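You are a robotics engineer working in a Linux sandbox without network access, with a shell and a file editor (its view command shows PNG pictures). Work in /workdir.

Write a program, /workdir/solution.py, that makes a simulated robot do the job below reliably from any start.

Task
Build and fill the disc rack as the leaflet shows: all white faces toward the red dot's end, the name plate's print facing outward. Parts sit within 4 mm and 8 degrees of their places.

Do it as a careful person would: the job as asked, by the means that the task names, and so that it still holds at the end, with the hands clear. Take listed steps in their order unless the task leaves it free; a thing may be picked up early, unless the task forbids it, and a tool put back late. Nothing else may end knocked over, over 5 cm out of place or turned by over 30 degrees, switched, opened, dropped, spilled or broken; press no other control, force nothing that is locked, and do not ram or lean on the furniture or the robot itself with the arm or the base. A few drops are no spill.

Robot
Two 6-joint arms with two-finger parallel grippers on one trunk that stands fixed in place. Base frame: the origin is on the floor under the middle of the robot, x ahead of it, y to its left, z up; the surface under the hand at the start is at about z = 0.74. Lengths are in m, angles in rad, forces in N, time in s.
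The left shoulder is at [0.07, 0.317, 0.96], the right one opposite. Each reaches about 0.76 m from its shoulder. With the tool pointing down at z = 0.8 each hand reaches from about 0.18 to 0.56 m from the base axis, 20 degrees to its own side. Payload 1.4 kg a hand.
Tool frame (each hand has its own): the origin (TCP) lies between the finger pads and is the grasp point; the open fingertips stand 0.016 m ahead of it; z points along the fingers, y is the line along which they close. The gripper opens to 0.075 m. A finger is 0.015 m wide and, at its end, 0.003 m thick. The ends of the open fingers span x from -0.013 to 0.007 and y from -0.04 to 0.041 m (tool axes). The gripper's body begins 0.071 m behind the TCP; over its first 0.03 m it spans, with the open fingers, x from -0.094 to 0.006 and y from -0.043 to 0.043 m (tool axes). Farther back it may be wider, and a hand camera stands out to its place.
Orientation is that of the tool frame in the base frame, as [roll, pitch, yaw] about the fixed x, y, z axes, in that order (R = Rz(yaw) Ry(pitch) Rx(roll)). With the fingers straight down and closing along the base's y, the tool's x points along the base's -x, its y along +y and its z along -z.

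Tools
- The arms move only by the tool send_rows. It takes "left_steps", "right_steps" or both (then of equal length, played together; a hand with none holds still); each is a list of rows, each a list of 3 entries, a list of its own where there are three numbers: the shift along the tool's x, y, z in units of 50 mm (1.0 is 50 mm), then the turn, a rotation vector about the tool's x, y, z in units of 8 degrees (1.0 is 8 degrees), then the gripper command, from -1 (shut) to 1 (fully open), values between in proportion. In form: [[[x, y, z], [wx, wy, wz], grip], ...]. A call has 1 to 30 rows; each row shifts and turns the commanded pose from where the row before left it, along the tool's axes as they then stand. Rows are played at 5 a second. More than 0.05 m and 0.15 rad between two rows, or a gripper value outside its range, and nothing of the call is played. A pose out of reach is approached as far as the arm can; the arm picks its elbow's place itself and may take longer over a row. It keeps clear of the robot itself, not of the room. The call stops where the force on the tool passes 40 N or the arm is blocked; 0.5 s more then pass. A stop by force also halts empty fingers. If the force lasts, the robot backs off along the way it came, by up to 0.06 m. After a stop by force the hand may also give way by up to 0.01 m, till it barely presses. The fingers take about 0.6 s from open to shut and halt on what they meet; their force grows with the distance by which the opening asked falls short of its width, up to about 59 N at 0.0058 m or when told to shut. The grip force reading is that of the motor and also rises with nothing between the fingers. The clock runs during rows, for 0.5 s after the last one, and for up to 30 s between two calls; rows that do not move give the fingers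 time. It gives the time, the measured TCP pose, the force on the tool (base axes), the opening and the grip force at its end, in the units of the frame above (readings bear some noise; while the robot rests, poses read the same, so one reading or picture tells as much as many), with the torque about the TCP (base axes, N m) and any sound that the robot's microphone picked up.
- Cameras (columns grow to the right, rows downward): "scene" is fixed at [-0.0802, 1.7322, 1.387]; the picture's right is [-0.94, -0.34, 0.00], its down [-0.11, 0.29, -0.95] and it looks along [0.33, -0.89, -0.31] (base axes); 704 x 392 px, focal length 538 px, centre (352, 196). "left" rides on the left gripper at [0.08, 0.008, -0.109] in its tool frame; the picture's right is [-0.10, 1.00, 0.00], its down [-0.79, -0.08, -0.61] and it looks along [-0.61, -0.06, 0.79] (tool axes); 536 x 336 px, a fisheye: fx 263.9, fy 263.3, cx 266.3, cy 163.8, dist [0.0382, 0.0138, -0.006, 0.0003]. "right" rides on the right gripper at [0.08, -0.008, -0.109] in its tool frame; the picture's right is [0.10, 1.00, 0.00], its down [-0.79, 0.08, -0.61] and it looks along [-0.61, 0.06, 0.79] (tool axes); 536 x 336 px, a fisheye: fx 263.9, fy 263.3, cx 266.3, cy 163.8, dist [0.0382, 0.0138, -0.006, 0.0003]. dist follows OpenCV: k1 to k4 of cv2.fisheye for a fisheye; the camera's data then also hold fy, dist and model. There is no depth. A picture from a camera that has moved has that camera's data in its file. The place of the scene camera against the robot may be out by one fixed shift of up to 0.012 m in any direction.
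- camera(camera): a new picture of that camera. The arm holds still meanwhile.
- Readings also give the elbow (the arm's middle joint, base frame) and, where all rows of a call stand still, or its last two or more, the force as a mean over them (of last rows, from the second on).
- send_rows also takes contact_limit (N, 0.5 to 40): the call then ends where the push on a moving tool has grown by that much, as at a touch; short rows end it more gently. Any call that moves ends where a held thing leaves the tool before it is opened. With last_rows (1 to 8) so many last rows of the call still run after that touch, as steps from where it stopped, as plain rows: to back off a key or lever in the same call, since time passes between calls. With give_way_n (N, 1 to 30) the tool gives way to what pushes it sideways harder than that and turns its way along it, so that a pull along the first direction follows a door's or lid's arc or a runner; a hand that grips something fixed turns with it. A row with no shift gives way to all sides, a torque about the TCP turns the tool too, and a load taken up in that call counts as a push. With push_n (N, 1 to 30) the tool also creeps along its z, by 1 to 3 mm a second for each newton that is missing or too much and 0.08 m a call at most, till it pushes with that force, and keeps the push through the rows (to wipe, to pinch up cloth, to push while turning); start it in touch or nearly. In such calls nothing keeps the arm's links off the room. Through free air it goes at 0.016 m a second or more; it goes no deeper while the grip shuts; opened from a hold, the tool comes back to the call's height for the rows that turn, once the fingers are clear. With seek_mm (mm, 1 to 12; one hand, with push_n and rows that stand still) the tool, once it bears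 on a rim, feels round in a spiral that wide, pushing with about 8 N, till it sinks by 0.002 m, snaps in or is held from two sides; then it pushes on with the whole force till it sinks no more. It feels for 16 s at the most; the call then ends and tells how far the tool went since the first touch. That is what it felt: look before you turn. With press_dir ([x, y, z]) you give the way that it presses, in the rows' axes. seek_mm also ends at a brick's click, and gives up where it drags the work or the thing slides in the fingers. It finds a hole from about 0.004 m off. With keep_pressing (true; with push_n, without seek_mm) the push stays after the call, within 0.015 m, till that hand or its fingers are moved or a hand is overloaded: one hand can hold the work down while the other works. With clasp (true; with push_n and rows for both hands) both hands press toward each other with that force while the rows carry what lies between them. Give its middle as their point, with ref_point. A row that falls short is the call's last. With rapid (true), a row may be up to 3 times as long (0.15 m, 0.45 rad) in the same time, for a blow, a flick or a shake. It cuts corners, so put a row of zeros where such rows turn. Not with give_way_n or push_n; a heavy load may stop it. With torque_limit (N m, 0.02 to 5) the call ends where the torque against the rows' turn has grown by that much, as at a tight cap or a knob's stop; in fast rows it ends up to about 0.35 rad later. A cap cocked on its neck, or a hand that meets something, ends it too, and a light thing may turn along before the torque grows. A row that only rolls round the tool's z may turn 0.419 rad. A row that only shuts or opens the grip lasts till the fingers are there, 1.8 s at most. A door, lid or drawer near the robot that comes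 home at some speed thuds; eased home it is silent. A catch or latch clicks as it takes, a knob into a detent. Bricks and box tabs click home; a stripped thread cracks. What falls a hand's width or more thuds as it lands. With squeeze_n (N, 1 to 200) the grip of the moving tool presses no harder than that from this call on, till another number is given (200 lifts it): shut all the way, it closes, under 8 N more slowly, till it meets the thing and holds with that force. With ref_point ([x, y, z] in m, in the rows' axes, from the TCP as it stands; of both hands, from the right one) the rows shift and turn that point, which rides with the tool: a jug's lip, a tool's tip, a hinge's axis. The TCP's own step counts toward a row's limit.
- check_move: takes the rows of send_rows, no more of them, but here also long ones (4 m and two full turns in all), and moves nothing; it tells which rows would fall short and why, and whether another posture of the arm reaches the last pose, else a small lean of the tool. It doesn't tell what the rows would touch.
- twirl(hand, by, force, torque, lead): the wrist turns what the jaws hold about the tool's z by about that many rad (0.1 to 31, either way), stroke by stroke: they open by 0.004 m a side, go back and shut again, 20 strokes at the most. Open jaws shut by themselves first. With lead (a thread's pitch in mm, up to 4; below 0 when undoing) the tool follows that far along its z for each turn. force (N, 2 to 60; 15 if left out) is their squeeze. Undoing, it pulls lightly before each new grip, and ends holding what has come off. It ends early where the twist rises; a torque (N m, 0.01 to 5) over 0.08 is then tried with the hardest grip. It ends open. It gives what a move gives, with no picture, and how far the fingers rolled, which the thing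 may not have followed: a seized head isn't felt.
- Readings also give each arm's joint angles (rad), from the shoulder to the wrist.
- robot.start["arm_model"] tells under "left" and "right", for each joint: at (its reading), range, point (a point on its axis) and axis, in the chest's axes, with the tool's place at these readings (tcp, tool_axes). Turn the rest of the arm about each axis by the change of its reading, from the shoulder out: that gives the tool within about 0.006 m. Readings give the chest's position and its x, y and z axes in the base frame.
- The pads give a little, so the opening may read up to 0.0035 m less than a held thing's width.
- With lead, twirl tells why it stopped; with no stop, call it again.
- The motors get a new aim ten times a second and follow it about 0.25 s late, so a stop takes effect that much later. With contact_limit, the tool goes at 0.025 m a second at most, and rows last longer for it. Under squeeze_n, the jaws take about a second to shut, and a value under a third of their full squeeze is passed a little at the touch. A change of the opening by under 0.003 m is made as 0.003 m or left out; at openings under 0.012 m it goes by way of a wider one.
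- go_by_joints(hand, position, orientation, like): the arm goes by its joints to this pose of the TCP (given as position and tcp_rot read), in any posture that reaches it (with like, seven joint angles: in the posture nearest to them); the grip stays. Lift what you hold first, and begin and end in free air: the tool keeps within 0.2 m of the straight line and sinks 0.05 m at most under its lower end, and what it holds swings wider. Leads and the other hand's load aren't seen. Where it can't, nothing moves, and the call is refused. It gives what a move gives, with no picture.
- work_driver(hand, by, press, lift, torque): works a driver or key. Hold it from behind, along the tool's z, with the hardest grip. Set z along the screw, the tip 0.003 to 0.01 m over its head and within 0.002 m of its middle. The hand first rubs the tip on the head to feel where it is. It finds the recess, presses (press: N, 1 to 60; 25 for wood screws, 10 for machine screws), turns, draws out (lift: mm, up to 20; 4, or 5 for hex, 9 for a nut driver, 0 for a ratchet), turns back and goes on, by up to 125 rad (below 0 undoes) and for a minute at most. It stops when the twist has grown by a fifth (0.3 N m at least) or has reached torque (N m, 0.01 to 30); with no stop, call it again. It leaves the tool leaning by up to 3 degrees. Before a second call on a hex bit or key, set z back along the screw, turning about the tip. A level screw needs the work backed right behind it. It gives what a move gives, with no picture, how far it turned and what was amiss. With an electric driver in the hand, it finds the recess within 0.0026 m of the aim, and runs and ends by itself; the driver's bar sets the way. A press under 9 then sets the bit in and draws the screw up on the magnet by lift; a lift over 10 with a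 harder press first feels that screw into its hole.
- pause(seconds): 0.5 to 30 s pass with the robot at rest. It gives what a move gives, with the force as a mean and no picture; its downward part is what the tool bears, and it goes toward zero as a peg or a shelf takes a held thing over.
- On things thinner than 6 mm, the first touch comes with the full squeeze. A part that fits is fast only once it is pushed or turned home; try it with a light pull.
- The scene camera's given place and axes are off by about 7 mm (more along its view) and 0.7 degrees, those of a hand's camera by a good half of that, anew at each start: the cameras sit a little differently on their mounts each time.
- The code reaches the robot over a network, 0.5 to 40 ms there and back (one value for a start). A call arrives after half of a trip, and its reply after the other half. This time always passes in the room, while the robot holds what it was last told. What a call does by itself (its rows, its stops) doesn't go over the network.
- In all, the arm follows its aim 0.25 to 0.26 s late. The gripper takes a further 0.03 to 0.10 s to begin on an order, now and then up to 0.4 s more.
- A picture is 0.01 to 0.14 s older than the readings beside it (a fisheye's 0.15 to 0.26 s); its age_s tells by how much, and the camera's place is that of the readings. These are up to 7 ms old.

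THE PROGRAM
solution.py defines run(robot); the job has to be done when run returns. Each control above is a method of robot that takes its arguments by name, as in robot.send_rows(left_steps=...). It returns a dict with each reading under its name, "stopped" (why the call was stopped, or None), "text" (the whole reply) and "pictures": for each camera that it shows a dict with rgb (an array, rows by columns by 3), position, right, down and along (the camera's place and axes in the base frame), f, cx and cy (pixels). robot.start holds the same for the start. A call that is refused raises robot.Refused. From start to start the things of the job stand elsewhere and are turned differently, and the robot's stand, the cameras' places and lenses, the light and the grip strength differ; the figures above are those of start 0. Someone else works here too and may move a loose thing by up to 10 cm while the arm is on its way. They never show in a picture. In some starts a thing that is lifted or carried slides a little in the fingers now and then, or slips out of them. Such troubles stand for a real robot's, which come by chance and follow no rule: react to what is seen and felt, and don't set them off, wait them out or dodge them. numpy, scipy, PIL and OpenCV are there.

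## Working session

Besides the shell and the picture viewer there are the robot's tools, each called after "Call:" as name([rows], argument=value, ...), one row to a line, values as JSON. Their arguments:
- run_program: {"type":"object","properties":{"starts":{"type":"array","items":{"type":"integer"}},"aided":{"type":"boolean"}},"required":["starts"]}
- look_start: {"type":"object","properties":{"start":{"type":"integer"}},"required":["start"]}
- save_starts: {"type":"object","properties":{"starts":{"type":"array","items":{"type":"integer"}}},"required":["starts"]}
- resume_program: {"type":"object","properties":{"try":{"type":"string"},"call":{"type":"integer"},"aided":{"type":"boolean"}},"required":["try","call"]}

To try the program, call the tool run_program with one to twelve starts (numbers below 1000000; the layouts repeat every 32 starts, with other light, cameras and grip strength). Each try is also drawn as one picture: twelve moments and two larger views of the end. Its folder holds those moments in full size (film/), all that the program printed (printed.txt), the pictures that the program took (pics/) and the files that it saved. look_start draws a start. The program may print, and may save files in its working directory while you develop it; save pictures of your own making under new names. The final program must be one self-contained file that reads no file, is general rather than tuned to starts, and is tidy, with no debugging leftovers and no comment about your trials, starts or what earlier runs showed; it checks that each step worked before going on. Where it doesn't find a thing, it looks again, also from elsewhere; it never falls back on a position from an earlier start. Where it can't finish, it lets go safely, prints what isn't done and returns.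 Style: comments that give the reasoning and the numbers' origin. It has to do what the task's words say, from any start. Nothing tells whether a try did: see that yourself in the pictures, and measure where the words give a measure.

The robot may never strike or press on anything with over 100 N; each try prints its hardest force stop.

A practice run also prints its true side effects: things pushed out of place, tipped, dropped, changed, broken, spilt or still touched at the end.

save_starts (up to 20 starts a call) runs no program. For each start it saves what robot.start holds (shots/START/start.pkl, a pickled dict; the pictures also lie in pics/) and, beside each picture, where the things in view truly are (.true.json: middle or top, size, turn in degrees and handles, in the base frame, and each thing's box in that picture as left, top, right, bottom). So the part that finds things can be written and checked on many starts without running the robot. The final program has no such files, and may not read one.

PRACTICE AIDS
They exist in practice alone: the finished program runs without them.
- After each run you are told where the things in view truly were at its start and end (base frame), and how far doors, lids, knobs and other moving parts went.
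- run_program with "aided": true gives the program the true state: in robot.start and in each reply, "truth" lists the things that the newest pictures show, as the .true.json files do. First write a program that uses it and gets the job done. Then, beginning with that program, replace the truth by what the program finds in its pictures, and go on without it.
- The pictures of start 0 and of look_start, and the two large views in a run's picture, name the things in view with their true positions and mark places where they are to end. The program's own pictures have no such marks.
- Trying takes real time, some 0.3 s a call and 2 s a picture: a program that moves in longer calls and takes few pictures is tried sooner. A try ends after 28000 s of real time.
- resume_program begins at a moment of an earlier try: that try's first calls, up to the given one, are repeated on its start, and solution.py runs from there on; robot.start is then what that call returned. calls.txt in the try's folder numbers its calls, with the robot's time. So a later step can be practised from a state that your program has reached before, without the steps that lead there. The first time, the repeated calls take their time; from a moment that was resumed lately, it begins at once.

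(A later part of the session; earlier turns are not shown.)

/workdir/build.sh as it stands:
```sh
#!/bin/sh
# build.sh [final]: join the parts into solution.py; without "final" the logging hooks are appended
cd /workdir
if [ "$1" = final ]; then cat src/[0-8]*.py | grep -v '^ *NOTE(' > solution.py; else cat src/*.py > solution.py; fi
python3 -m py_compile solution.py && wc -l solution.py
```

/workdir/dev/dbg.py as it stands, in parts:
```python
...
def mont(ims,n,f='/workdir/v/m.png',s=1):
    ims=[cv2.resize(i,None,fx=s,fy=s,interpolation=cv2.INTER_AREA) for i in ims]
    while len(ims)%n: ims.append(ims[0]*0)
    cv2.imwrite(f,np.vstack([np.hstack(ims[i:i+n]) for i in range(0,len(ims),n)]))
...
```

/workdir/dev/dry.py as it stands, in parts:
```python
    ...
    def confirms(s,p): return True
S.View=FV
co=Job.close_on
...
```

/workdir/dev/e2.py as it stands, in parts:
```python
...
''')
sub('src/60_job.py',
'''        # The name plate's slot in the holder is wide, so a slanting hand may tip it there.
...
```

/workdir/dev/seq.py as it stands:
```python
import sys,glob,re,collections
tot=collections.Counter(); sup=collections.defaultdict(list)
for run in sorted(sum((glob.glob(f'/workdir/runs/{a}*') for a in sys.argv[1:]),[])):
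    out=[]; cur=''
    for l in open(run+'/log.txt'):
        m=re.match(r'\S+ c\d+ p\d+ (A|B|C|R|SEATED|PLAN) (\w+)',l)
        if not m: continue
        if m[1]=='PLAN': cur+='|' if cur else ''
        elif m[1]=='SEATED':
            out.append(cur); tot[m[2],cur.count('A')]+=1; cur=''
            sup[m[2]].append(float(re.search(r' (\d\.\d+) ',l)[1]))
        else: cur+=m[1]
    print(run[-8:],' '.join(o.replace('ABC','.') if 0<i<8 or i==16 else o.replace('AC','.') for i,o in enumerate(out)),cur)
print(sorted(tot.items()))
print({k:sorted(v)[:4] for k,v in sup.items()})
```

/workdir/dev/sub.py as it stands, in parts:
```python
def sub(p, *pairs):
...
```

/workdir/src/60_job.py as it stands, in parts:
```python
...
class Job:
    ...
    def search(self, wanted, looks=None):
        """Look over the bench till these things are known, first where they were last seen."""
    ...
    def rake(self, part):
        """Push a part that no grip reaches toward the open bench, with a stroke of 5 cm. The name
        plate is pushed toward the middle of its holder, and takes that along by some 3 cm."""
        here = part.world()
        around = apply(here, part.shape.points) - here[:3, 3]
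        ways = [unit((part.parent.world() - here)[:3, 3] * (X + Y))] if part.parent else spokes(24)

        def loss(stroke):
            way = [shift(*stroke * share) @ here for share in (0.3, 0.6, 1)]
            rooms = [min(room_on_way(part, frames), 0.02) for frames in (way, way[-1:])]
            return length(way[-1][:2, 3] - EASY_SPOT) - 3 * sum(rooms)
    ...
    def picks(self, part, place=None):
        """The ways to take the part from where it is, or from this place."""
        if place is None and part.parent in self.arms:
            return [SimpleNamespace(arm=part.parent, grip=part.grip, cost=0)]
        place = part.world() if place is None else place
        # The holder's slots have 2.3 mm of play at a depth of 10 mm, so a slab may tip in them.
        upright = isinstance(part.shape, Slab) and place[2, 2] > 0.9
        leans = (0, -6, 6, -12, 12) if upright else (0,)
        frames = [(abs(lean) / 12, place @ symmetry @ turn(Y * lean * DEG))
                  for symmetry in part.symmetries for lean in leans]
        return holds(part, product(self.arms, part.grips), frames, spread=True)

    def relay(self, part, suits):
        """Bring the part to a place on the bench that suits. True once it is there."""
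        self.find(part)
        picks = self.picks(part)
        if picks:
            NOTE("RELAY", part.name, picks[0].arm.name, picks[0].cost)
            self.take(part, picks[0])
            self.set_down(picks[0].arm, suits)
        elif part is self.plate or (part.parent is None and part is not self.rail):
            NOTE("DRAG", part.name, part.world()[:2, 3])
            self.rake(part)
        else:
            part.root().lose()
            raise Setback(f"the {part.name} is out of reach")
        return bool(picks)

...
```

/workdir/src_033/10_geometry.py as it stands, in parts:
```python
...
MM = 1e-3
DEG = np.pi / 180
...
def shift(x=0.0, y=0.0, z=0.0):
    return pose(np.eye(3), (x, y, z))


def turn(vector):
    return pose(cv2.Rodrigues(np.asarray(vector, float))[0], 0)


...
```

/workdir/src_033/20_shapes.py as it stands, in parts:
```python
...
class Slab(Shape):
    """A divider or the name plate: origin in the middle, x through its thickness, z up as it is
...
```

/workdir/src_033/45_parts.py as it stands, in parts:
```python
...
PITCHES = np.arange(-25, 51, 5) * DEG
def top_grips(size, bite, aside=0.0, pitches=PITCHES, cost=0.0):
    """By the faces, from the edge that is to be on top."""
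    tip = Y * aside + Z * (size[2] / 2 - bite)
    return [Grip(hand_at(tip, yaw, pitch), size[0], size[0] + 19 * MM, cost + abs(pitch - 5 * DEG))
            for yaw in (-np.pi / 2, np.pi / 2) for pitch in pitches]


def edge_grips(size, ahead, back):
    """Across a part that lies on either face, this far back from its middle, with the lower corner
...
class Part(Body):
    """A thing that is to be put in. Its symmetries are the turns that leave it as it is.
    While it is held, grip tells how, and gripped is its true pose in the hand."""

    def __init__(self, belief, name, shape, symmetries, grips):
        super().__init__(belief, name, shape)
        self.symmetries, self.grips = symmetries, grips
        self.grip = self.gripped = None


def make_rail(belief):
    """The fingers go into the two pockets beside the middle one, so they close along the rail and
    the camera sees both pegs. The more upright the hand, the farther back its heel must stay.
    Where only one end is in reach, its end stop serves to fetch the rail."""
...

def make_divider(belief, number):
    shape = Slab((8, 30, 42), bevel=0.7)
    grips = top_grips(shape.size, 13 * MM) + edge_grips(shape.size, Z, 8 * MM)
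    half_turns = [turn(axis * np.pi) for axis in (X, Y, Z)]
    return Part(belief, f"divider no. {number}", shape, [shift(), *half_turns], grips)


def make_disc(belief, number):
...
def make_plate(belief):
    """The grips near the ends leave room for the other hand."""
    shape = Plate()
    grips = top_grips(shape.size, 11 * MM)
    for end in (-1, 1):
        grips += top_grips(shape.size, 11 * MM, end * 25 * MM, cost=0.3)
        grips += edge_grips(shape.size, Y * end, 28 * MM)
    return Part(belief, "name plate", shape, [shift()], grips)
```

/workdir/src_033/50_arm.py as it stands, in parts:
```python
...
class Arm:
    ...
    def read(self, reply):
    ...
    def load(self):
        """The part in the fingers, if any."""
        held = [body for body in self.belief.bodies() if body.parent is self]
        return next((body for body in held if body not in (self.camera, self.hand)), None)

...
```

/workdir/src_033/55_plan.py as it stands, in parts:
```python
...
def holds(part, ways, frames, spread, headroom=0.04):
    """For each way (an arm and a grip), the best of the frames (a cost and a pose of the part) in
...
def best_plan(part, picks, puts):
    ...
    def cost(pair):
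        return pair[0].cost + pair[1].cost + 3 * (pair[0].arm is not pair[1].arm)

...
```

```bash
cd /workdir/dev; grep -E "PLAN|PULL|RELAY|DRAG" ../runs/035_start28/log.txt | cut -c1-80; python3 seq.py 035; python3 seq.py 031; python3 - <<'E'
import os,json,re
d='/workdir/runs/033_start28'
names=[f[:-4] for f in sorted(os.listdir(d+'/pics'),key=lambda f:int(f.split('_')[0])) if f.endswith('png')][3:]
last=None
for i,n in enumerate(names[:260]):
    p=json.load(open(f'{d}/pics/{n}.json'))['position']
    if last is None or max(abs(a-b) for a,b in zip(p,last))>.09: print(i,n,[round(x,2) for x in p],end='; ')
    last=p
E
```

```text
84s c41 p13 PLAN rail right 0.3 right 0.14 5 5 
125s c65 p21 PLAN divider no. 1 left 0.94 left 1.13 14 14 
163s c98 p33 PLAN divider no. 2 left 1.07 left 1.27 15 15 
195s c126 p43 PLAN divider no. 3 right 1.31 right 1.1 15 15 
240s c162 p55 PLAN divider no. 4 right 0.82 right 0.65 11 11 
271s c187 p64 PLAN divider no. 5 left 1.21 right 0.24 38 7 
350s c246 p84 PLAN divider no. 6 left 0.87 right 0.18 37 7 
476s c353 p122 PLAN divider no. 7 right 1.77 right 1.08 15 15 
507s c378 p131 PLAN disc no. 1 left 0.13 right 0.28 12 0 
574s c426 p147 RELAY disc no. 4 right 0.11 
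598s c441 p150 PLAN disc no. 4 left 0.11 right 0.27 5 0 
654s c482 p163 RELAY disc no. 3 right 0.11 
677s c497 p166 PLAN disc no. 3 left 0.11 right 0.26 5 0 
739s c544 p181 RELAY disc no. 7 right 0.15 
764s c559 p184 PLAN disc no. 7 left 0.11 right 0.25 12 0 
824s c601 p197 RELAY disc no. 2 right 0.11 
851s c617 p200 PLAN disc no. 2 left 0.11 right 0.25 5 0 
912s c661 p214 RELAY disc no. 8 right 0.12 
936s c676 p217 PLAN disc no. 8 left 0.11 right 0.24 5 0 
994s c715 p229 RELAY disc no. 5 right 0.12 
1020s c730 p232 PLAN disc no. 5 left 0.11 right 0.22 12 0 
1082s c773 p246 RELAY disc no. 6 right 0.11 
1106s c788 p249 PLAN disc no. 6 left 0.1 right 0.17 12 0 
1176s c835 p263 PLAN name plate left 1.49 left 1.16 29 29 
_start26 . 
_start28 . ARBC . . . ABA. ABARBARBARBAARBC . . . . . . . . . . 
_start31 ARC AABA. A. ARBC ABAABAABAAB. AAABAAABA. ARBC . . . . . . . . . . 
[(('disc', 1), 16), (('divider', 1), 8), (('divider', 2), 1), (('divider', 3), 1), (('divider', 4), 1), (('divider', 6), 1), (('divider', 8), 2), (('name', 1), 2), (('rail', 1), 3)]
{'rail': [0.84, 0.92, 0.92], 'divider': [0.54, 0.58, 0.67, 0.68], 'disc': [0.57, 0.7, 0.73, 0.77], 'name': [0.92, 0.97]}
start259 A. ARBCC . . . . AAAA. . . . . . . . . . AAA. 
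start263 . . ABA. . A. . . . . . . . . . . . . 
start265 . ARBC . ARBC . ARBC . ARBC . . . . . . . . ARBC 
start268 A. AB. A. A. ARBC ABARBC ABARBC . . . . . . . . . A. 
start270 . ABAA. ABARBC . ABARBC ARBC . ARBC . . . . . . . . A. 
start271 . . . ABAABARBA. .C . . . . . . . . . . .CC . 
start272 . ABA. . ABARBARBC . . A. ABARBA. . . . . . . . . . 
start273 A. ARBC . ARBC AA. ABAAARBC . ARBC . . . . . . . . . 
[(('disc', 1), 64), (('divider', 1), 38), (('divider', 2), 9), (('divider', 3), 4), (('divider', 4), 3), (('divider', 5), 1), (('divider', 6), 1), (('name', 1), 5), (('name', 2), 2), (('name', 4), 1), (('rail', 1), 5), (('rail', 2), 3)]
{'rail': [0.83, 0.84, 0.85, 0.87], 'divider': [0.52, 0.54, 0.55, 0.59], 'disc': [0.3, 0.55, 0.62, 0.64], 'name': [0.83, 0.89, 0.91, 0.93]}
0 005_left [0.34, 0.3, 1.07]; 1 010_right [0.32, -0.17, 1.06]; 2 014_right [0.23, -0.09, 1.06]; 3 019_left [0.25, 0.22, 1.07]; 4 024_right [0.39, -0.17, 1.06]; 5 029_left [0.31, 0.47, 1.07]; 6 034_right [0.32, -0.37, 1.06]; 7 039_left [0.41, 0.25, 1.07]; 8 043_left [0.31, 0.14, 1.07]; 9 048_right [0.25, -0.36, 1.06]; 10 052_right [0.41, -0.33, 1.06]; 11 056_right [0.24, -0.42, 0.91]; 14 069_right [0.41, -0.15, 0.93]; 20 088_left [0.29, 0.24, 0.86]; 23 100_left [0.36, -0.07, 0.86]; 32 127_left [0.28, 0.21, 0.85]; 35 139_left [0.36, -0.1, 0.85]; 43 162_right [0.26, 0.15, 0.85]; 47 176_right [0.36, -0.13, 0.85]; 56 198_right [0.27, 0.12, 0.89]; 59 209_right [0.37, -0.15, 0.9]; 65 227_left [0.49, 0.23, 0.97]; 68 237_left [0.29, 0.14, 0.83]; 69 241_right [0.27, -0.19, 0.97]; 72 253_right [0.39, -0.17, 0.94]; 83 286_left [0.49, 0.2, 0.96]; 86 296_left [0.29, 0.14, 0.83]; 87 299_right [0.27, -0.18, 0.97]; 90 312_right [0.39, -0.19, 0.94]; 110 366_right [0.32, 0.14, 0.85]; 113 376_right [0.37, -0.21, 0.84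]; 243 713_right [0.3, -0.07, 0.93]; 246 723_right [0.4, -0.21, 0.94]; 253 742_left [0.26, 0.03, 0.89]; 256 753_left [0.34, 0.24, 0.9]; 257 756_right [0.38, -0.08, 0.92]; 
```

```bash
cd /workdir/dev; cat > at.py <<'E'
import glob,re,collections,numpy as np,sys
D=collections.defaultdict(list); A=collections.defaultdict(list)
for d in sorted(glob.glob('/workdir/runs/0*/log.txt')):
    if int(d[14:17])<int(sys.argv[1]): continue
    cur=None
    for l in open(d):
        m=re.search(r'PLAN divider no. \d (\w+) (\S+) (\w+) (\S+) (\d+) (\d+)',l)
        if m and cur is None: cur=[-25+5*(int(m[6])%16),0]; prev=''
        if cur and ' A divider' in l and ' A divider' not in prev: cur[1]+=1
        if cur and 'SEATED' in l: D[cur[0]//10*10].append(cur[1]); cur=None
        prev=l
for k in sorted(D): v=np.array(D[k]); print(k,len(v),'first %.2f mean %.2f'%((v==1).mean(),v.mean()),sorted(v.tolist())[-8:])
E
python3 at.py 22; python3 - <<'E'
import os,cv2
from dbg import mont
d='/workdir/runs/033_start28'
names=[f for f in sorted(os.listdir(d+'/pics'),key=lambda f:int(f.split('_')[0])) if f.endswith('png')][3:]
ims=[]
for i in (112,114,116,117,118,119,121,123,124,125,200,242):
    im=cv2.resize(cv2.imread(f'{d}/pics/{names[i]}')[40:220,160:370],None,fx=3,fy=3,interpolation=cv2.INTER_CUBIC); cv2.putText(im,f'{i} {names[i]}',(5,20),0,.7,(0,255,255),2); ims.append(im)
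mont(ims,4)
E
```

```text
0 124 first 0.69 mean 1.54 [3, 3, 4, 4, 4, 4, 5, 9]
10 195 first 0.56 mean 2.05 [6, 6, 6, 8, 8, 8, 11, 15]
20 48 first 0.58 mean 2.00 [3, 4, 4, 4, 5, 6, 6, 6]
30 10 first 0.90 mean 1.10 [1, 1, 1, 1, 1, 1, 1, 2]
40 5 first 0.80 mean 2.40 [1, 1, 1, 1, 8]
50 3 first 1.00 mean 1.00 [1, 1, 1]
```

View /workdir/v/m.png

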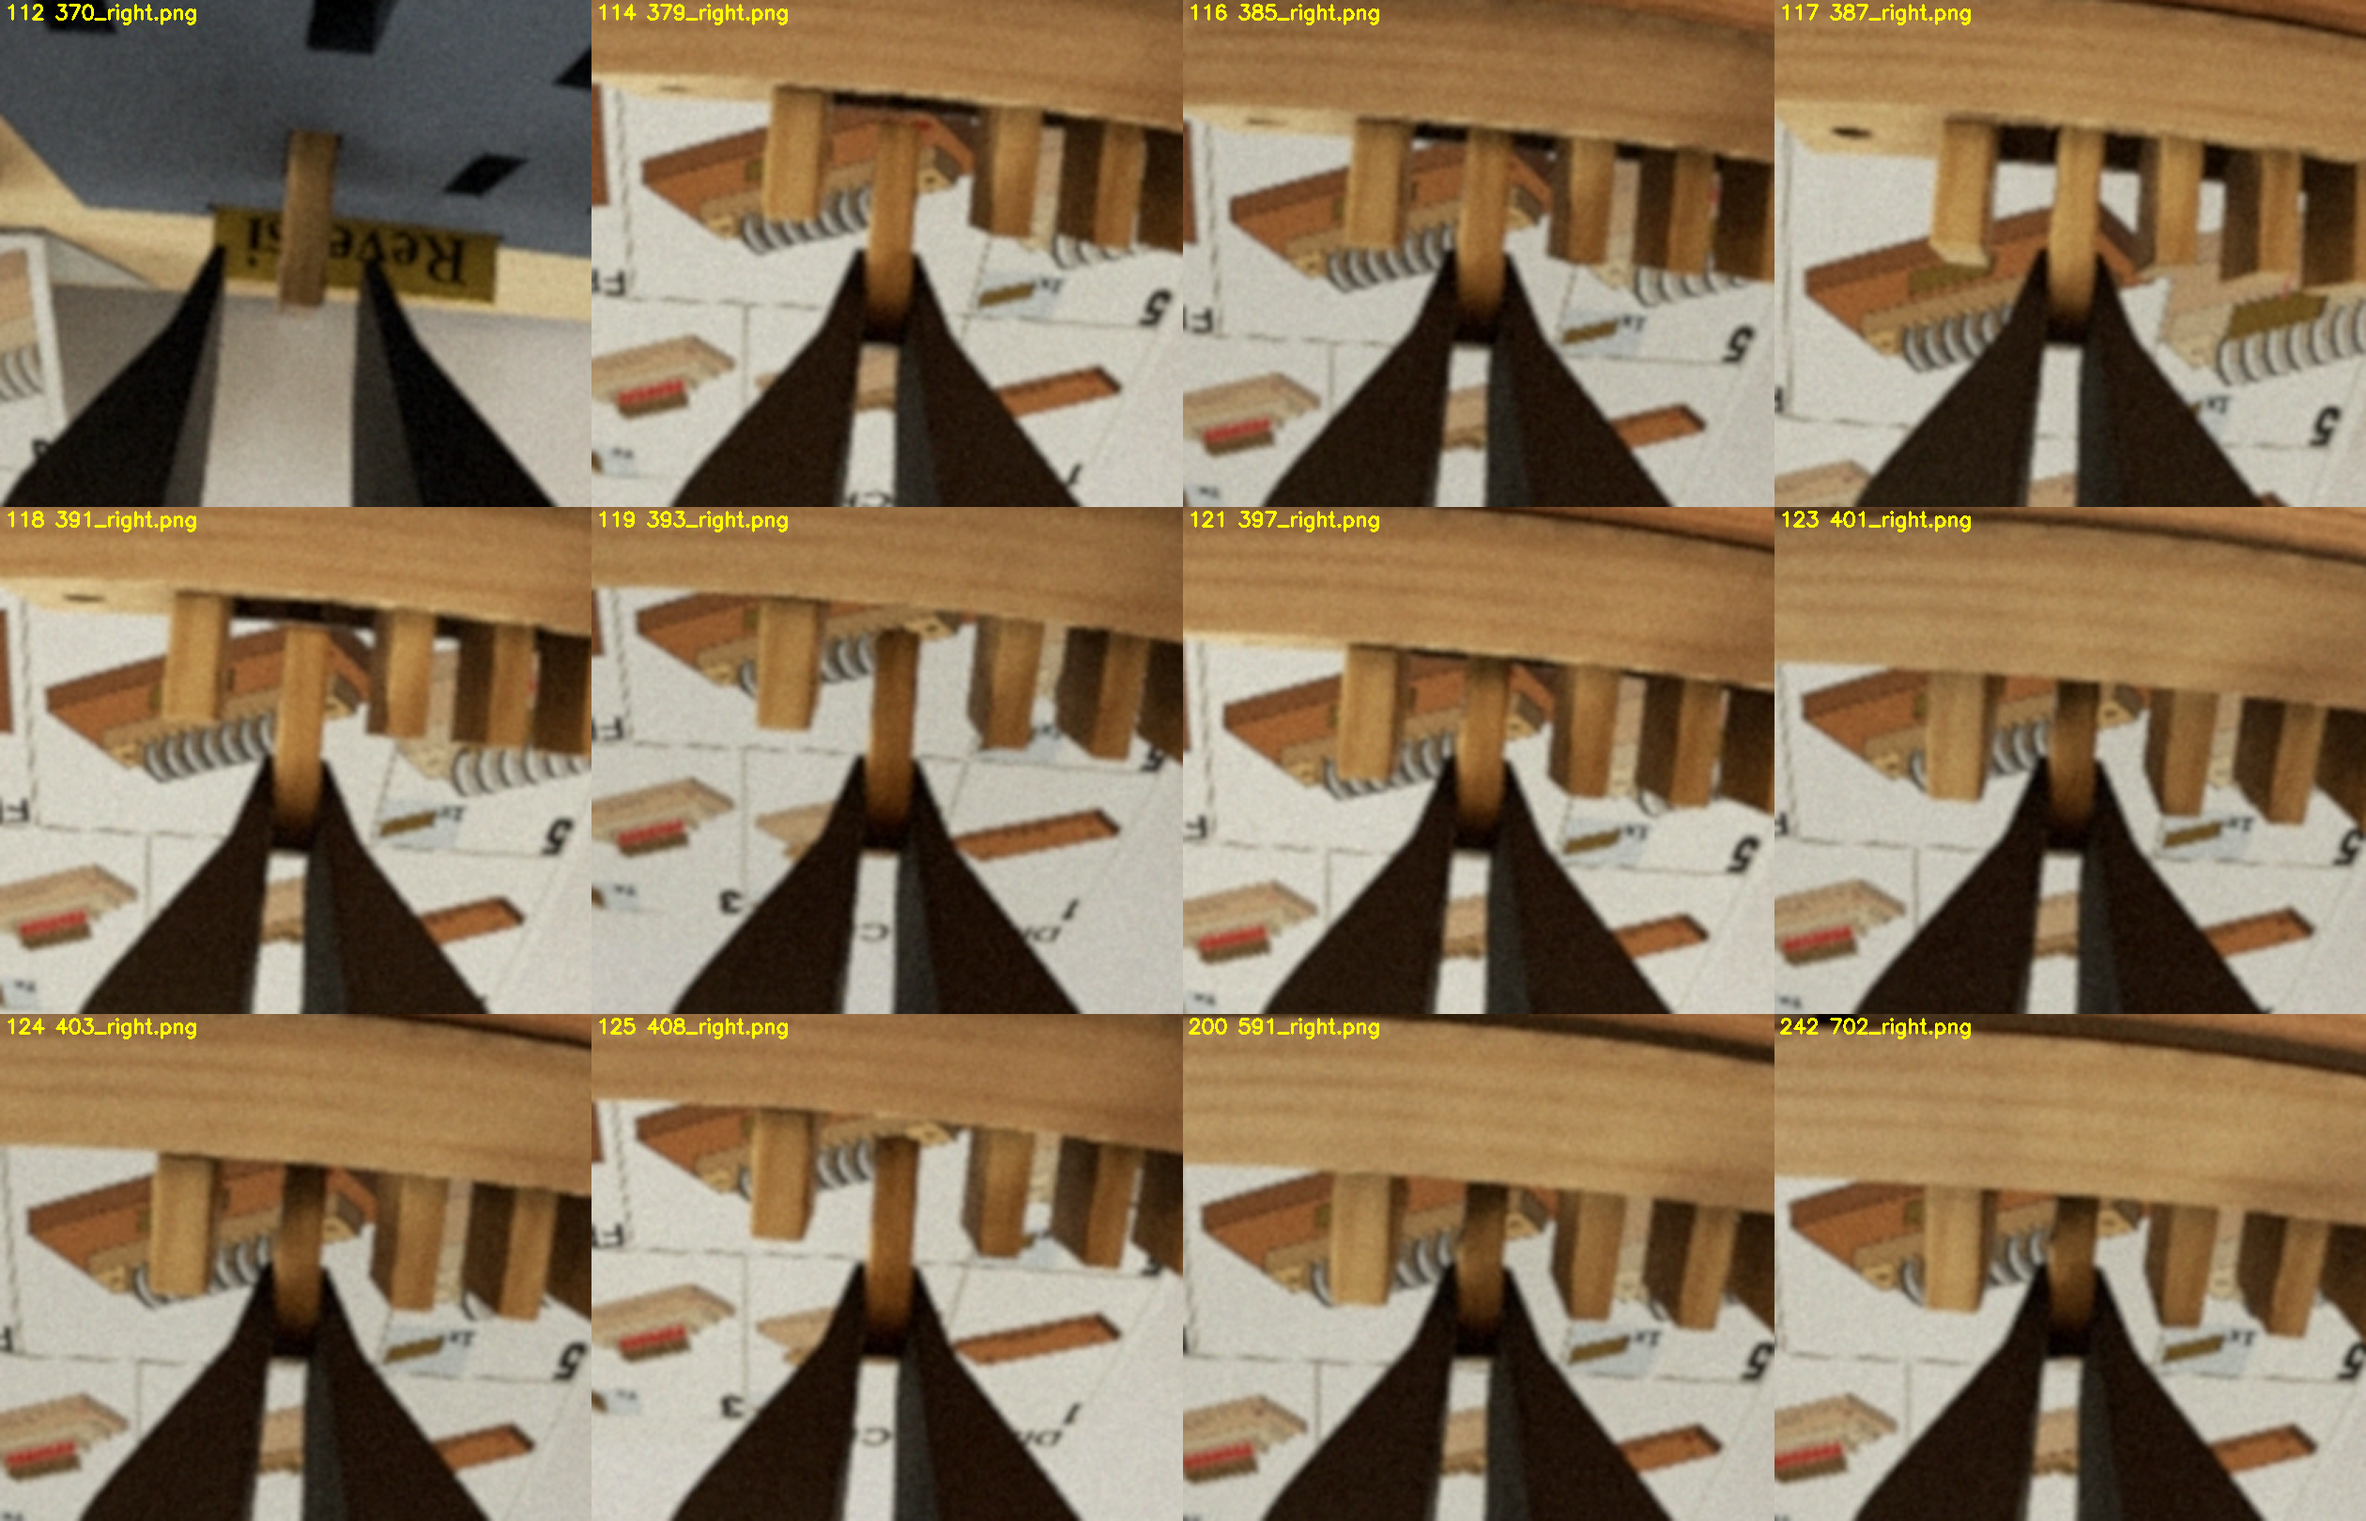

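```bash
cd /workdir/dev; cat > dv.sh <<'E'
#!/bin/bash
# compact divider/plate plans of dry runs
for s in "$@"; do echo $s; done | xargs -P2 -I{} sh -c 'python3 dry.py -v {} > /tmp/dry_{}.txt 2>&1'
python3 - "$@" <<'P'
import sys,re
for s in sys.argv[1:]:
    o=[]
    for l in open(f'/tmp/dry_{s}.txt'):
        m=re.search(r'PLAN (divider no. \d|name plate) (\w)\w+ (\S+) (\w)\w+ (\S+) (\d+) (\d+)',l)
        if m and m[1][0]=='d': o.append(f'{m[2]}{m[4] if m[4]!=m[2] else ""}{-25+5*(int(m[7])%16)}({float(m[3]):.1f})')
        elif m: o.append(f'P:{m[2]}{m[4]}{m[7]}({m[3]},{m[5]})')
        elif re.search('(RELAY|DRAG) (div|name)|Trying|Giving|Error|route',l): o.append('['+' '.join(l.split())[:42]+']')
    print(s,*o[:14])
P
E
chmod +x dv.sh; sed -i 's/^S.View=FV/S.View=FV\nif os.environ.get("FAST"):\n    _in=Job.install\n    def install(self,parts,parent,seats,depth):\n        if parts is not self.discs: return _in(self,parts,parent,seats,depth)\n        W["discs"]=[]\n        for p,s in zip(parts,seats): p.put(parent,s); self.to_do.remove(p)\n    Job.install=install/' dry.py; time FAST=1 ./dv.sh $(seq 0 31)
```

```text
0 l10(0.1) l10(0.2) l10(0.2) l10(0.2) l15(0.2) l15(0.3) l15(0.3) P:ll6(1.51,0.31)
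1 l10(0.2) l10(0.2) l10(0.2) l5(0.1) l10(0.2) l10(0.2) l5(0.1) P:ll22(1.05,0.34)
2 l5(0.2) l5(0.2) l5(0.2) l5(0.1) l15(0.4) l10(0.3) l5(0.1) P:ll7(0.84,0.51)
3 l15(0.4) l15(0.4) l15(0.4) l15(0.4) l15(0.4) l15(0.4) l15(0.4) P:ll6(0.22,0.31)
4 l15(0.3) l15(0.3) l15(0.3) l15(0.3) l15(0.5) l15(0.3) l15(0.3) P:ll22(1.56,0.35)
5 l5(0.1) l5(0.1) l5(0.1) l5(0.1) l20(0.4) l15(0.4) l15(0.3) P:ll21(1.75,0.52)
6 l5(0.1) l5(0.1) l5(0.1) l5(0.1) l10(0.4) l10(0.2) l10(0.2) P:ll21(0.94,0.32)
7 l10(0.2) l10(0.2) l5(0.1) l5(0.0) l25(0.5) l20(0.6) l20(0.4) [DRAG name plate [0.6 0.52]] P:ll21(1.62,0.51)
8 l5(0.1) l5(0.0) l5(0.0) l10(0.2) l10(0.2) l15(0.3) l15(0.3) P:ll22(0.85,0.21)
9 l5(0.1) l5(0.1) l5(0.1) l5(0.0) l5(0.1) l5(0.1) l5(0.1) P:ll22(0.37,0.28)
10 l15(0.4) l15(0.4) l15(0.4) l15(0.4) l15(0.4) l15(0.4) l20(0.5) P:ll6(0.23,0.38)
11 l15(0.4) l15(0.4) l15(0.4) l15(0.4) l20(0.6) l15(0.4) l15(0.4) P:ll9(0.7,0.7)
12 l5(0.1) l5(0.1) l5(0.1) l5(0.1) l5(0.1) l5(0.1) l5(0.1) P:ll6(0.25,0.36)
13 l5(0.0) l5(0.0) l10(0.2) l10(0.2) l10(0.1) l15(0.3) l15(0.3) P:ll22(0.31,0.24)
14 l15(0.3) l15(0.3) l10(0.2) l10(0.2) l10(0.2) l10(0.2) l10(0.2) P:ll21(0.69,0.4)
15 l15(0.4) l15(0.4) l15(0.4) l15(0.3) l20(0.5) l20(0.5) l20(0.5) P:ll19(1.29,0.55)
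16 l10(0.2) l10(0.2) l10(0.2) l10(0.2) l10(0.2) l10(0.2) l10(0.2) P:ll6(0.28,0.33)
17 l5(0.1) l5(0.1) l5(0.1) l5(0.1) l10(0.2) l15(0.3) l20(0.4) P:ll22(0.75,0.17)
18 l30(0.7) l25(0.6) l20(0.5) l15(0.3) l45(1.0) l35(1.0) l35(0.8) [RELAY name plate right 1.63] P:rr22(0.33,0.07)
19 l10(0.2) l5(0.1) l5(0.1) l5(0.1) l5(0.1) l5(0.1) l5(0.1) P:ll8(0.53,0.48)
20 l10(0.2) l10(0.2) l10(0.2) l10(0.2) l15(0.3) l15(0.3) l15(0.3) P:ll22(0.88,0.3)
21 l10(0.3) l10(0.3) l5(0.2) l5(0.2) l10(0.3) l5(0.2) l5(0.2) P:ll9(0.53,0.68)
22 l5(0.2) l5(0.1) l5(0.1) l5(0.1) l15(0.4) l10(0.2) l5(0.1) P:ll7(0.91,0.45)
23 l10(1.4) l15(0.6) l10(0.3) l10(0.3) l20(1.7) l30(0.8) l15(0.6) P:ll10(0.78,1.15)
24 l5(0.1) l5(0.1) l5(0.1) l5(0.1) l5(0.1) l5(0.1) l5(0.1) P:ll6(0.27,0.29)
25 [Trying again, as no free place is known fo] [Trying again, as no free place is known fo] l5(0.2) l5(0.2) l5(0.2) l5(0.2) l5(0.2) l5(0.2) l5(0.2) P:ll5(0.21,0.43)
26 l5(1.3) l5(0.7) l5(0.3) l5(0.3) l5(1.7) l0(1.0) l5(0.4) P:ll9(0.44,0.64)
27 l15(0.5) l15(0.5) l15(0.5) l10(0.4) l15(0.8) l10(0.4) l10(0.4) P:ll6(0.33,0.29)
28 l45(0.9) l50(1.1) r20(1.8) r20(1.1) lr15(1.1) r50(2.6) r35(2.0) P:ll29(1.55,1.04)
29 l15(0.4) l15(0.4) l15(0.4) l15(0.4) l20(0.6) l15(0.4) l10(0.3) P:ll10(0.8,0.76)
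30 l15(0.4) l15(0.4) l15(0.4) l15(0.4) l15(0.4) l10(0.3) l10(0.2) P:ll7(0.99,0.41)
31 l25(0.7) l20(0.5) l10(0.3) l10(0.3) l40(1.0) l30(0.8) l25(0.6) P:ll18(2.37,0.78)
real	6m55.605s
user	12m56.663s
sys	0m4.746s
```

```bash
cd /workdir/dev; cat > e3.py <<'E'
from sub import sub
sub('src/45_parts.py',
'''def make_divider(belief, number):
    shape = Slab((8, 30, 42), bevel=0.7)
    grips = top_grips(shape.size, 13 * MM) + edge_grips(shape.size, Z, 8 * MM)
''','''def make_divider(belief, number):
    """From a pitch of 40 degrees on, the camera is nearly level with the pockets' mouths."""
    shape = Slab((8, 30, 42), bevel=0.7)
    grips = (top_grips(shape.size, 13 * MM, pitches=PITCHES[:-3])
             + top_grips(shape.size, 13 * MM, pitches=PITCHES[-3:], cost=0.6)
             + edge_grips(shape.size, Z, 8 * MM))
''')
sub('src/60_job.py',
("        # The holder's slots have 2.3 mm","        return holds(part, product(self.arms, part.grips)"),
'''        frames = [(cost, place @ symmetry @ turn(Y * lean * DEG)) for symmetry in part.symmetries
                  for lean, cost in part.leans.items() if not lean or place[2, 2] > 0.9]
''',
"elif part is self.plate or (part.parent is None and part is not self.rail):","elif part is not self.rail and part.parent in (None, self.holder):",
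'''with a stroke of 5 cm. The name
        plate is pushed toward the middle of its holder, and takes that along by some 3 cm."""''',
'''with a stroke of 5 cm. One that
        stands in the holder is pushed toward its middle, and takes it along by some 3 cm."""''')
sub('src/45_parts.py',
('    """A thing that is to be put in.','        self.grip = self.gripped'),
'''    """A thing that is to be put in. Its symmetries are the turns that leave it as it is.
    While it is held, grip tells how, and gripped is its true pose in the hand.

    The holder's slots have 2.3 mm of play at a depth of 10 mm. So a hand that is short of reach
    may lean by 12 degrees and tip the part that stands there, at a cost for each degree."""

    def __init__(self, belief, name, shape, symmetries, grips, lean_cost=0.0):
        super().__init__(belief, name, shape)
        self.symmetries, self.grips = symmetries, grips
        leans = (0, -6, 6, -12, 12) if lean_cost else (0,)
        self.leans = {lean: abs(lean) * lean_cost for lean in leans}
''',
'[shift(), *half_turns], grips)','[shift(), *half_turns], grips, 1 / 4)',
'shape, [shift()], grips)','shape, [shift()], grips, 1 / 12)')
s=open('dv.sh').read().replace('{-25+5*(int(m[7])%16)}','{-25+5*(int(m[7])%13) if int(m[7])<26 else 40+5*((int(m[7])-26)%3)}'); open('dv.sh','w').write(s)
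E
python3 e3.py; FAST=1 ./dv.sh 18 23 26 27 28 31
```

```text
18 l30(0.7) l25(0.6) l20(0.5) l15(0.3) l35(1.8) [route left clear 0.019 slack -0.02 [ 0.384] l35(1.0) l35(0.8) [RELAY name plate right 1.63] P:rr22(0.33,0.07)
23 l35(1.2) l15(0.6) l10(0.3) l10(0.3) l35(1.8) l30(0.8) l15(0.6) P:ll10(0.78,1.15)
26 l5(2.5) l5(0.7) l5(0.3) l5(0.3) l0(2.9) l0(1.0) l5(0.4) P:ll9(0.44,0.64)
27 l15(0.5) l15(0.5) l15(0.5) l10(0.4) l15(0.8) l10(0.4) l10(0.4) P:ll6(0.33,0.29)
28 l45(1.5) l50(1.7) r35(2.5) r30(0.9) lr15(1.1) lr10(0.8) lr10(0.9) P:ll29(1.55,1.04)
31 l25(0.7) l20(0.5) l10(0.3) l10(0.3) l35(1.2) l30(0.8) l25(0.6) P:ll18(2.37,0.78)
```

```bash
cd /workdir/dev; python3 - <<'E'
from sub import sub
sub('src/55_plan.py','+ 3 * (pair[0].arm is not','+ 1.5 * (pair[0].arm is not')
E
FAST=1 ./dv.sh 18 28 31 13 8 17; grep -v found /tmp/dry_18.txt; bash lg.sh 029_start178 'PLAN (div|name)|RELAY' 90;
```

```text
18 l30(0.7) l25(0.6) l20(0.5) l15(0.3) l35(1.8) [route left clear 0.019 slack -0.02 [ 0.384] l35(1.0) l35(0.8) [RELAY name plate right 1.63] P:rr22(0.33,0.07)
28 lr20(0.8) lr15(0.8) lr15(0.9) r30(0.9) lr15(1.1) lr10(0.8) lr10(0.9) P:ll29(1.55,1.04)
31 l25(0.7) l20(0.5) l10(0.3) l10(0.3) l35(1.2) l30(0.8) l25(0.6) P:ll18(2.37,0.78)
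13 l5(0.0) l5(0.0) l10(0.2) l10(0.2) l10(0.1) l15(0.3) l15(0.3) P:ll22(0.31,0.24)
8 l5(0.1) l5(0.0) l5(0.0) l10(0.2) l10(0.2) l15(0.3) l15(0.3) P:ll22(0.85,0.21)
17 l5(0.1) l5(0.1) l5(0.1) l5(0.1) l10(0.2) l15(0.3) l20(0.4) P:ll22(0.75,0.17)
    RELAY disc no. 1 right 0.11
    RELAY disc no. 3 right 0.12
    RELAY rail left 0.26
    PLAN rail left 0.93 left 1.6 13 13
    PULL [-0.12  0.2 ]
    PLAN divider no. 1 left 0.71 left 0.62 11 11
    PLAN divider no. 2 left 0.59 left 0.5 10 10
    PLAN divider no. 3 left 0.46 left 0.38 22 22
    PLAN divider no. 4 left 0.33 left 0.25 8 8
    PLAN divider no. 5 left 1.83 left 0.71 12 12
    route left  clear 0.019 slack -0.02 [ 0.384 -0.016  0.854] [0.64  0.145 0.84 ]
    PLAN divider no. 6 left 1.01 left 0.72 12 12
    PLAN divider no. 7 left 0.79 left 0.73 12 12
    RELAY name plate right 1.63
    PLAN name plate right 0.33 right 0.07 22 22
18 384s 110 pictures, cpu 92 
== 029_start178
73s c38 p12 RELAY disc no. 1 right 0.11 
102s c54 p15 RELAY disc no. 2 right 0.12 
123s c69 p18 RELAY rail left 0.26 
204s c134 p37 PLAN divider no. 1 left 0.71 left 0.62 27 27 
240s c166 p48 PLAN divider no. 2 left 0.59 left 0.49 10 10 
271s c194 p58 PLAN divider no. 3 left 0.47 left 0.37 9 9 
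305s c227 p70 PLAN divider no. 4 left 0.34 left 0.25 8 8 
341s c262 p83 PLAN divider no. 5 left 1.03 left 0.94 14 14 
376s c295 p95 PLAN divider no. 6 left 1.0 left 0.72 28 28 
410s c326 p106 PLAN divider no. 7 left 0.79 left 0.73 12 12 
994s c764 p243 RELAY name plate right 1.83 
1050s c781 p246 PLAN name plate right 0.32 right 0.05 22 22 
```

```bash
cd /workdir; ./build.sh; awk 'length>100' src/[0-8]*.py | grep -v NOTE
```

```text
2033 solution.py
```

Call:
run_program(starts=[26,346,274,348,351,343])

```text
start 26: the program ran to its end; ended at 879 s after 682 calls; force stops 0; side effects: none; picture: runs/036_start26/film.png
truly, at the start (base frame, m): rack plinth middle [0.451, 0.318, 0.761], turned -99.0 degrees; rack rail middle [0.268, 0.249, 0.764], turned -80.0 degrees; divider middle [0.426, 0.686, 0.767], turned -125.0 degrees; divider middle [0.406, 0.657, 0.767], turned -125.0 degrees; divider middle [0.385, 0.627, 0.767], turned -125.0 degrees; divider middle [0.365, 0.597, 0.767], turned -125.0 degrees; divider middle [0.48, 0.648, 0.767], turned -125.0 degrees; divider middle [0.46, 0.619, 0.767], turned -125.0 degrees; divider middle [0.439, 0.589, 0.767], turned -125.0 degrees; name plate middle [0.494, 0.573, 0.761], turned -125.0 degrees; show disc middle [0.338, -0.055, 0.745], turned 174.0 degrees; show disc middle [0.254, 0.057, 0.745], turned -92.0 degrees; show disc middle [0.534, -0.002, 0.745], turned -12.0 degrees; show disc middle [0.407, 0.126, 0.745], turned -82.0 degrees; show disc middle [0.423, 0.038, 0.745], turned -103.0 degrees; show disc middle [0.424, -0.061, 0.745], turned -151.0 degrees
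truly, at the end (base frame, m): rack plinth middle [0.451, 0.318, 0.761], turned -99.0 degrees; rack rail middle [0.468, 0.315, 0.792], turned -99.0 degrees; divider middle [0.465, 0.295, 0.795], turned 81.0 degrees; divider middle [0.462, 0.276, 0.795], turned 81.0 degrees; divider middle [0.459, 0.257, 0.795], turned -99.0 degrees; name plate middle [0.409, 0.324, 0.774], turned -99.0 degrees; show disc middle [0.476, 0.362, 0.809], turned 171.0 degrees; show disc middle [0.478, 0.383, 0.809], turned -9.0 degrees; show disc middle [0.46, 0.266, 0.809], turned -9.0 degrees; show disc middle [0.469, 0.324, 0.809], turned 171.0 degrees; show disc middle [0.472, 0.343, 0.809], turned 171.0 degrees; show disc middle [0.467, 0.306, 0.809], turned -9.0 degrees; show disc middle [0.463, 0.286, 0.809], turned 171.0 degrees; show disc middle [0.457, 0.247, 0.809], turned 171.0 degrees; slotted block middle [0.438, 0.612, 0.748], turned -125.0 degrees
Trying again, as no free place is known for the rail.
robot 879s, real 921s, cpu 128s, 219 pictures

start 346: the program ran to its end; ended at 988 s after 761 calls; force stops 0; side effects: none; picture: runs/036_start346/film.png
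truly, at the start (base frame, m): rack plinth middle [0.451, 0.318, 0.761], turned -99.0 degrees; rack rail middle [0.268, 0.249, 0.764], turned -80.0 degrees; divider middle [0.426, 0.686, 0.767], turned -125.0 degrees; divider middle [0.406, 0.657, 0.767], turned -125.0 degrees; divider middle [0.385, 0.627, 0.767], turned -125.0 degrees; divider middle [0.365, 0.597, 0.767], turned -125.0 degrees; divider middle [0.48, 0.648, 0.767], turned -125.0 degrees; divider middle [0.46, 0.619, 0.767], turned -125.0 degrees; divider middle [0.439, 0.589, 0.767], turned -125.0 degrees; name plate middle [0.494, 0.573, 0.761], turned -125.0 degrees; show disc middle [0.338, -0.055, 0.745], turned 174.0 degrees; show disc middle [0.254, 0.057, 0.745], turned -92.0 degrees; show disc middle [0.534, -0.002, 0.745], turned -12.0 degrees; show disc middle [0.407, 0.126, 0.745], turned -82.0 degrees; show disc middle [0.423, 0.038, 0.745], turned -103.0 degrees; show disc middle [0.424, -0.061, 0.745], turned -151.0 degrees
truly, at the end (base frame, m): rack plinth middle [0.451, 0.318, 0.761], turned -99.0 degrees; rack rail middle [0.468, 0.314, 0.792], turned -99.0 degrees; divider middle [0.465, 0.295, 0.795], turned 81.0 degrees; divider middle [0.462, 0.276, 0.795], turned 81.0 degrees; divider middle [0.459, 0.257, 0.795], turned -99.0 degrees; name plate middle [0.409, 0.324, 0.774], turned -99.0 degrees; show disc middle [0.476, 0.362, 0.809], turned 171.0 degrees; show disc middle [0.478, 0.381, 0.809], turned -9.0 degrees; show disc middle [0.46, 0.267, 0.809], turned -9.0 degrees; show disc middle [0.469, 0.325, 0.809], turned 171.0 degrees; show disc middle [0.473, 0.343, 0.809], turned 171.0 degrees; show disc middle [0.466, 0.305, 0.809], turned -9.0 degrees; show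 disc middle [0.463, 0.286, 0.809], turned 171.0 degrees; show disc middle [0.457, 0.246, 0.809], turned 171.0 degrees; slotted block middle [0.439, 0.612, 0.748], turned -125.0 degrees
Trying again, as no free place is known for the rail.
robot 988s, real 1040s, cpu 171s, 248 pictures

start 274: the program ran to its end; ended at 3236 s after 2071 calls; force stops 0; side effects: rack disc on the floor; picture: runs/036_start274/film.png
truly, at the start (base frame, m): rack plinth middle [0.625, -0.082, 0.761], turned 46.0 degrees; rack rail middle [0.445, -0.042, 0.764], turned -136.0 degrees; divider middle [0.6, 0.188, 0.767], turned -136.0 degrees; divider middle [0.574, 0.163, 0.767], turned -136.0 degrees; divider middle [0.548, 0.138, 0.767], turned -136.0 degrees; divider middle [0.522, 0.113, 0.767], turned -136.0 degrees; divider middle [0.646, 0.14, 0.767], turned -136.0 degrees; divider middle [0.62, 0.115, 0.767], turned -136.0 degrees; divider middle [0.594, 0.09, 0.767], turned -136.0 degrees; name plate middle [0.644, 0.064, 0.761], turned -136.0 degrees; show disc middle [0.286, -0.388, 0.745], turned -125.0 degrees; show disc middle [0.247, -0.232, 0.745], turned -151.0 degrees; show disc middle [0.261, -0.029, 0.745], turned 28.0 degrees; show disc middle [0.436, -0.153, 0.745], turned -134.0 degrees; show disc middle [0.354, -0.343, 0.745], turned -159.0 degrees; show disc middle [0.514, -0.416, 0.745], turned -131.0 degrees
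truly, at the end (base frame, m): rack plinth middle [0.361, 0.006, 0.761], turned 27.0 degrees; rack rail middle [0.353, 0.021, 0.792], turned -153.0 degrees; divider middle [0.301, -0.006, 0.795], turned -153.0 degrees; divider middle [0.318, 0.003, 0.795], turned -153.0 degrees; divider middle [0.335, 0.012, 0.795], turned -153.0 degrees; divider middle [0.353, 0.021, 0.795], turned -153.0 degrees; divider middle [0.37, 0.03, 0.795], turned -153.0 degrees; divider middle [0.388, 0.039, 0.795], turned -153.0 degrees; divider middle [0.404, 0.048, 0.795], turned -153.0 degrees; name plate middle [0.644, 0.064, 0.761], turned -136.0 degrees; show disc middle [0.361, 0.026, 0.809], turned 117.0 degrees; show disc middle [0.31, -0.001, 0.809], turned 117.0 degrees; show disc middle [0.293, -0.01, 0.809], turned -63.0 degrees; show disc middle [0.379, 0.035, 0.809], turned -62.0 degrees; show disc middle [0.396, 0.044, 0.809], turned 118.0 degrees; show disc middle [0.344, 0.018, 0.809], turned -62.0 degrees
Trying again, as the rail has come off its pegs.
Trying again, as the disc no. 2 is not where it was.
Trying again, as the disc no. 1 is not where it was.
Trying again, as no picture shows the disc no. 6.
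Trying again, as no picture shows the disc no. 6.
Trying again, as no picture shows the disc no. 6.
Trying again, as no picture shows the disc no. 6.
Trying again, as no picture shows the disc no. 6.
Trying again, as no picture shows the disc no. 6.
Trying again, as no picture shows the disc no. 6.
Trying again, as no picture shows the disc no. 6.
Trying again, as no picture shows the disc no. 6.
Trying again, as no picture shows the disc no. 6.
Trying again, as no picture shows the disc no. 6.
Giving up, as no picture shows the disc no. 6.
Not put in: disc no. 6, name plate.
robot 3236s, real 3011s, cpu 875s, 653 pictures

start 348: the program ran to its end; ended at 1464 s after 1395 calls; force stops 0; side effects: none; picture: runs/036_start348/film.png
truly, at the start (base frame, m): rack plinth middle [0.494, -0.138, 0.761], turned -87.0 degrees; rack rail middle [0.287, -0.332, 0.764], turned 146.0 degrees; divider middle [0.427, 0.203, 0.767], turned -102.0 degrees; divider middle [0.419, 0.168, 0.767], turned -102.0 degrees; divider middle [0.412, 0.133, 0.767], turned -102.0 degrees; divider middle [0.404, 0.098, 0.767], turned -102.0 degrees; divider middle [0.491, 0.189, 0.767], turned -102.0 degrees; divider middle [0.484, 0.154, 0.767], turned -102.0 degrees; divider middle [0.476, 0.119, 0.767], turned -102.0 degrees; name plate middle [0.533, 0.125, 0.761], turned -102.0 degrees; show disc middle [0.263, -0.083, 0.745], turned 85.0 degrees; show disc middle [0.336, -0.457, 0.745], turned -80.0 degrees; show disc middle [0.287, -0.536, 0.745], turned 11.0 degrees; show disc middle [0.44, -0.359, 0.745], turned -94.0 degrees; show disc middle [0.438, -0.459, 0.745], turned -95.0 degrees; show disc middle [0.553, -0.504, 0.745], turned -3.0 degrees
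truly, at the end (base frame, m): rack plinth middle [0.495, -0.138, 0.761], turned -87.0 degrees; rack rail middle [0.513, -0.137, 0.792], turned 93.0 degrees; divider middle [0.51, -0.079, 0.795], turned -87.0 degrees; divider middle [0.511, -0.098, 0.795], turned -87.0 degrees; divider middle [0.512, -0.118, 0.795], turned -87.0 degrees; divider middle [0.513, -0.137, 0.795], turned -87.0 degrees; divider middle [0.514, -0.157, 0.795], turned -87.0 degrees; divider middle [0.361, -0.002, 0.761], turned 135.0 degrees; divider middle [0.476, 0.119, 0.767], turned -102.0 degrees; name plate middle [0.533, 0.125, 0.761], turned -102.0 degrees; show disc middle [0.263, -0.083, 0.745], turned 85.0 degrees; show disc middle [0.336, -0.457, 0.745], turned -80.0 degrees; show disc middle [0.287, -0.536, 0.745], turned 11.0 degrees; show disc middle [0.44, -0.359, 0.745], turned -94.0 degrees; show disc middle [0.438, -0.459, 0.745], turned -95.0 degrees; show disc middle [0.553, -0.504, 0.745], turned -3.0 degrees
Trying again, as the divider no. 6 does not go in.
Trying again, as the divider no. 6 does not go in.
Trying again, as the divider no. 6 does not go in.
Trying again, as the divider no. 6 does not go in.
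Trying again, as the divider no. 6 does not go in.
Trying again, as the divider no. 6 does not go in.
Trying again, as the divider no. 6 does not go in.
Trying again, as the divider no. 6 does not go in.
Trying again, as the divider no. 6 does not go in.
Trying again, as the divider no. 6 does not go in.
Trying again, as the hand stays 4 mm off its aim at the rail.
Giving up, as the divider no. 6 does not go in.
Not put in: divider no. 6, divider no. 7, disc no. 1, disc no. 2, disc no. 3, disc no. 4, disc no. 5, disc no. 6, disc no. 7, disc no. 8, name plate.
robot 1464s, real 1727s, cpu 322s, 498 pictures

start 351: the program ran to its end; ended at 916 s after 681 calls; force stops 0; side effects: none; picture: runs/036_start351/film.png
truly, at the start (base frame, m): rack plinth middle [0.553, 0.172, 0.761], turned -83.0 degrees; rack rail middle [0.356, 0.26, 0.764], turned -71.0 degrees; divider middle [0.541, 0.521, 0.767], turned -112.0 degrees; divider middle [0.528, 0.488, 0.767], turned -112.0 degrees; divider middle [0.514, 0.454, 0.767], turned -112.0 degrees; divider middle [0.501, 0.421, 0.767], turned -112.0 degrees; divider middle [0.603, 0.496, 0.767], turned -112.0 degrees; divider middle [0.589, 0.463, 0.767], turned -112.0 degrees; divider middle [0.576, 0.43, 0.767], turned -112.0 degrees; name plate middle [0.633, 0.426, 0.761], turned -112.0 degrees; show disc middle [0.348, -0.171, 0.745], turned 154.0 degrees; show disc middle [0.447, -0.17, 0.745], turned -74.0 degrees; show disc middle [0.342, 0.045, 0.745], turned 171.0 degrees; show disc middle [0.504, -0.021, 0.745], turned -76.0 degrees; show disc middle [0.519, -0.2, 0.745], turned -118.0 degrees; show disc middle [0.431, -0.026, 0.745], turned -89.0 degrees
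truly, at the end (base frame, m): rack plinth middle [0.497, 0.165, 0.761], turned -83.0 degrees; rack rail middle [0.515, 0.167, 0.792], turned -83.0 degrees; divider middle [0.508, 0.225, 0.795], turned -83.0 degrees; divider middle [0.51, 0.205, 0.795], turned -83.0 degrees; divider middle [0.513, 0.186, 0.795], turned -83.0 degrees; divider middle [0.515, 0.167, 0.795], turned -83.0 degrees; divider middle [0.517, 0.147, 0.795], turned -83.0 degrees; divider middle [0.522, 0.109, 0.795], turned -83.0 degrees; name plate middle [0.456, 0.16, 0.774], turned -84.0 degrees; show disc middle [0.509, 0.216, 0.809], turned -173.0 degrees; show disc middle [0.514, 0.177, 0.809], turned -173.0 degrees; show disc middle [0.507, 0.235, 0.809], turned -173.0 degrees; show disc middle [0.515, 0.157, 0.809], turned -173.0 degrees; show disc middle [0.518, 0.137, 0.809], turned -173.0 degrees; show disc middle [0.511, 0.196, 0.809], turned 7.0 degrees; show disc middle [0.52, 0.118, 0.809], turned -173.0 degrees
robot 916s, real 996s, cpu 166s, 224 pictures

start 343: the program ran to its end; ended at 841 s after 655 calls; force stops 0; side effects: none; picture: runs/036_start343/film.png
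truly, at the start (base frame, m): rack plinth middle [0.506, 0.253, 0.761], turned -89.0 degrees; rack rail middle [0.354, 0.304, 0.764], turned 102.0 degrees; divider middle [0.474, 0.63, 0.767], turned -118.0 degrees; divider middle [0.457, 0.598, 0.767], turned -118.0 degrees; divider middle [0.44, 0.566, 0.767], turned -118.0 degrees; divider middle [0.423, 0.535, 0.767], turned -118.0 degrees; divider middle [0.532, 0.598, 0.767], turned -118.0 degrees; divider middle [0.515, 0.566, 0.767], turned -118.0 degrees; divider middle [0.498, 0.535, 0.767], turned -118.0 degrees; name plate middle [0.554, 0.525, 0.761], turned -118.0 degrees; show disc middle [0.256, 0.203, 0.745], turned -55.0 degrees; show disc middle [0.278, 0.017, 0.745], turned -116.0 degrees; show disc middle [0.359, -0.12, 0.745], turned 97.0 degrees; show disc middle [0.39, 0.126, 0.745], turned -85.0 degrees; show disc middle [0.454, -0.02, 0.745], turned -92.0 degrees; show disc middle [0.558, -0.008, 0.745], turned 22.0 degrees
truly, at the end (base frame, m): rack plinth middle [0.506, 0.253, 0.761], turned -89.0 degrees; rack rail middle [0.524, 0.253, 0.792], turned 91.0 degrees; divider middle [0.524, 0.194, 0.795], turned -89.0 degrees; name plate middle [0.464, 0.252, 0.774], turned -89.0 degrees; show disc middle [0.524, 0.282, 0.809], turned 0.0 degrees; show disc middle [0.524, 0.321, 0.809], turned 0.0 degrees; show disc middle [0.523, 0.263, 0.809], turned -180.0 degrees; show disc middle [0.524, 0.243, 0.809], turned 180.0 degrees; show disc middle [0.524, 0.224, 0.809], turned -180.0 degrees; show disc middle [0.524, 0.184, 0.809], turned -180.0 degrees; show disc middle [0.524, 0.205, 0.809], turned 180.0 degrees; show disc middle [0.523, 0.302, 0.809], turned -180.0 degrees;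 slotted block middle [0.494, 0.556, 0.748], turned -118.0 degrees
robot 842s, real 864s, cpu 120s, 217 pictures
```

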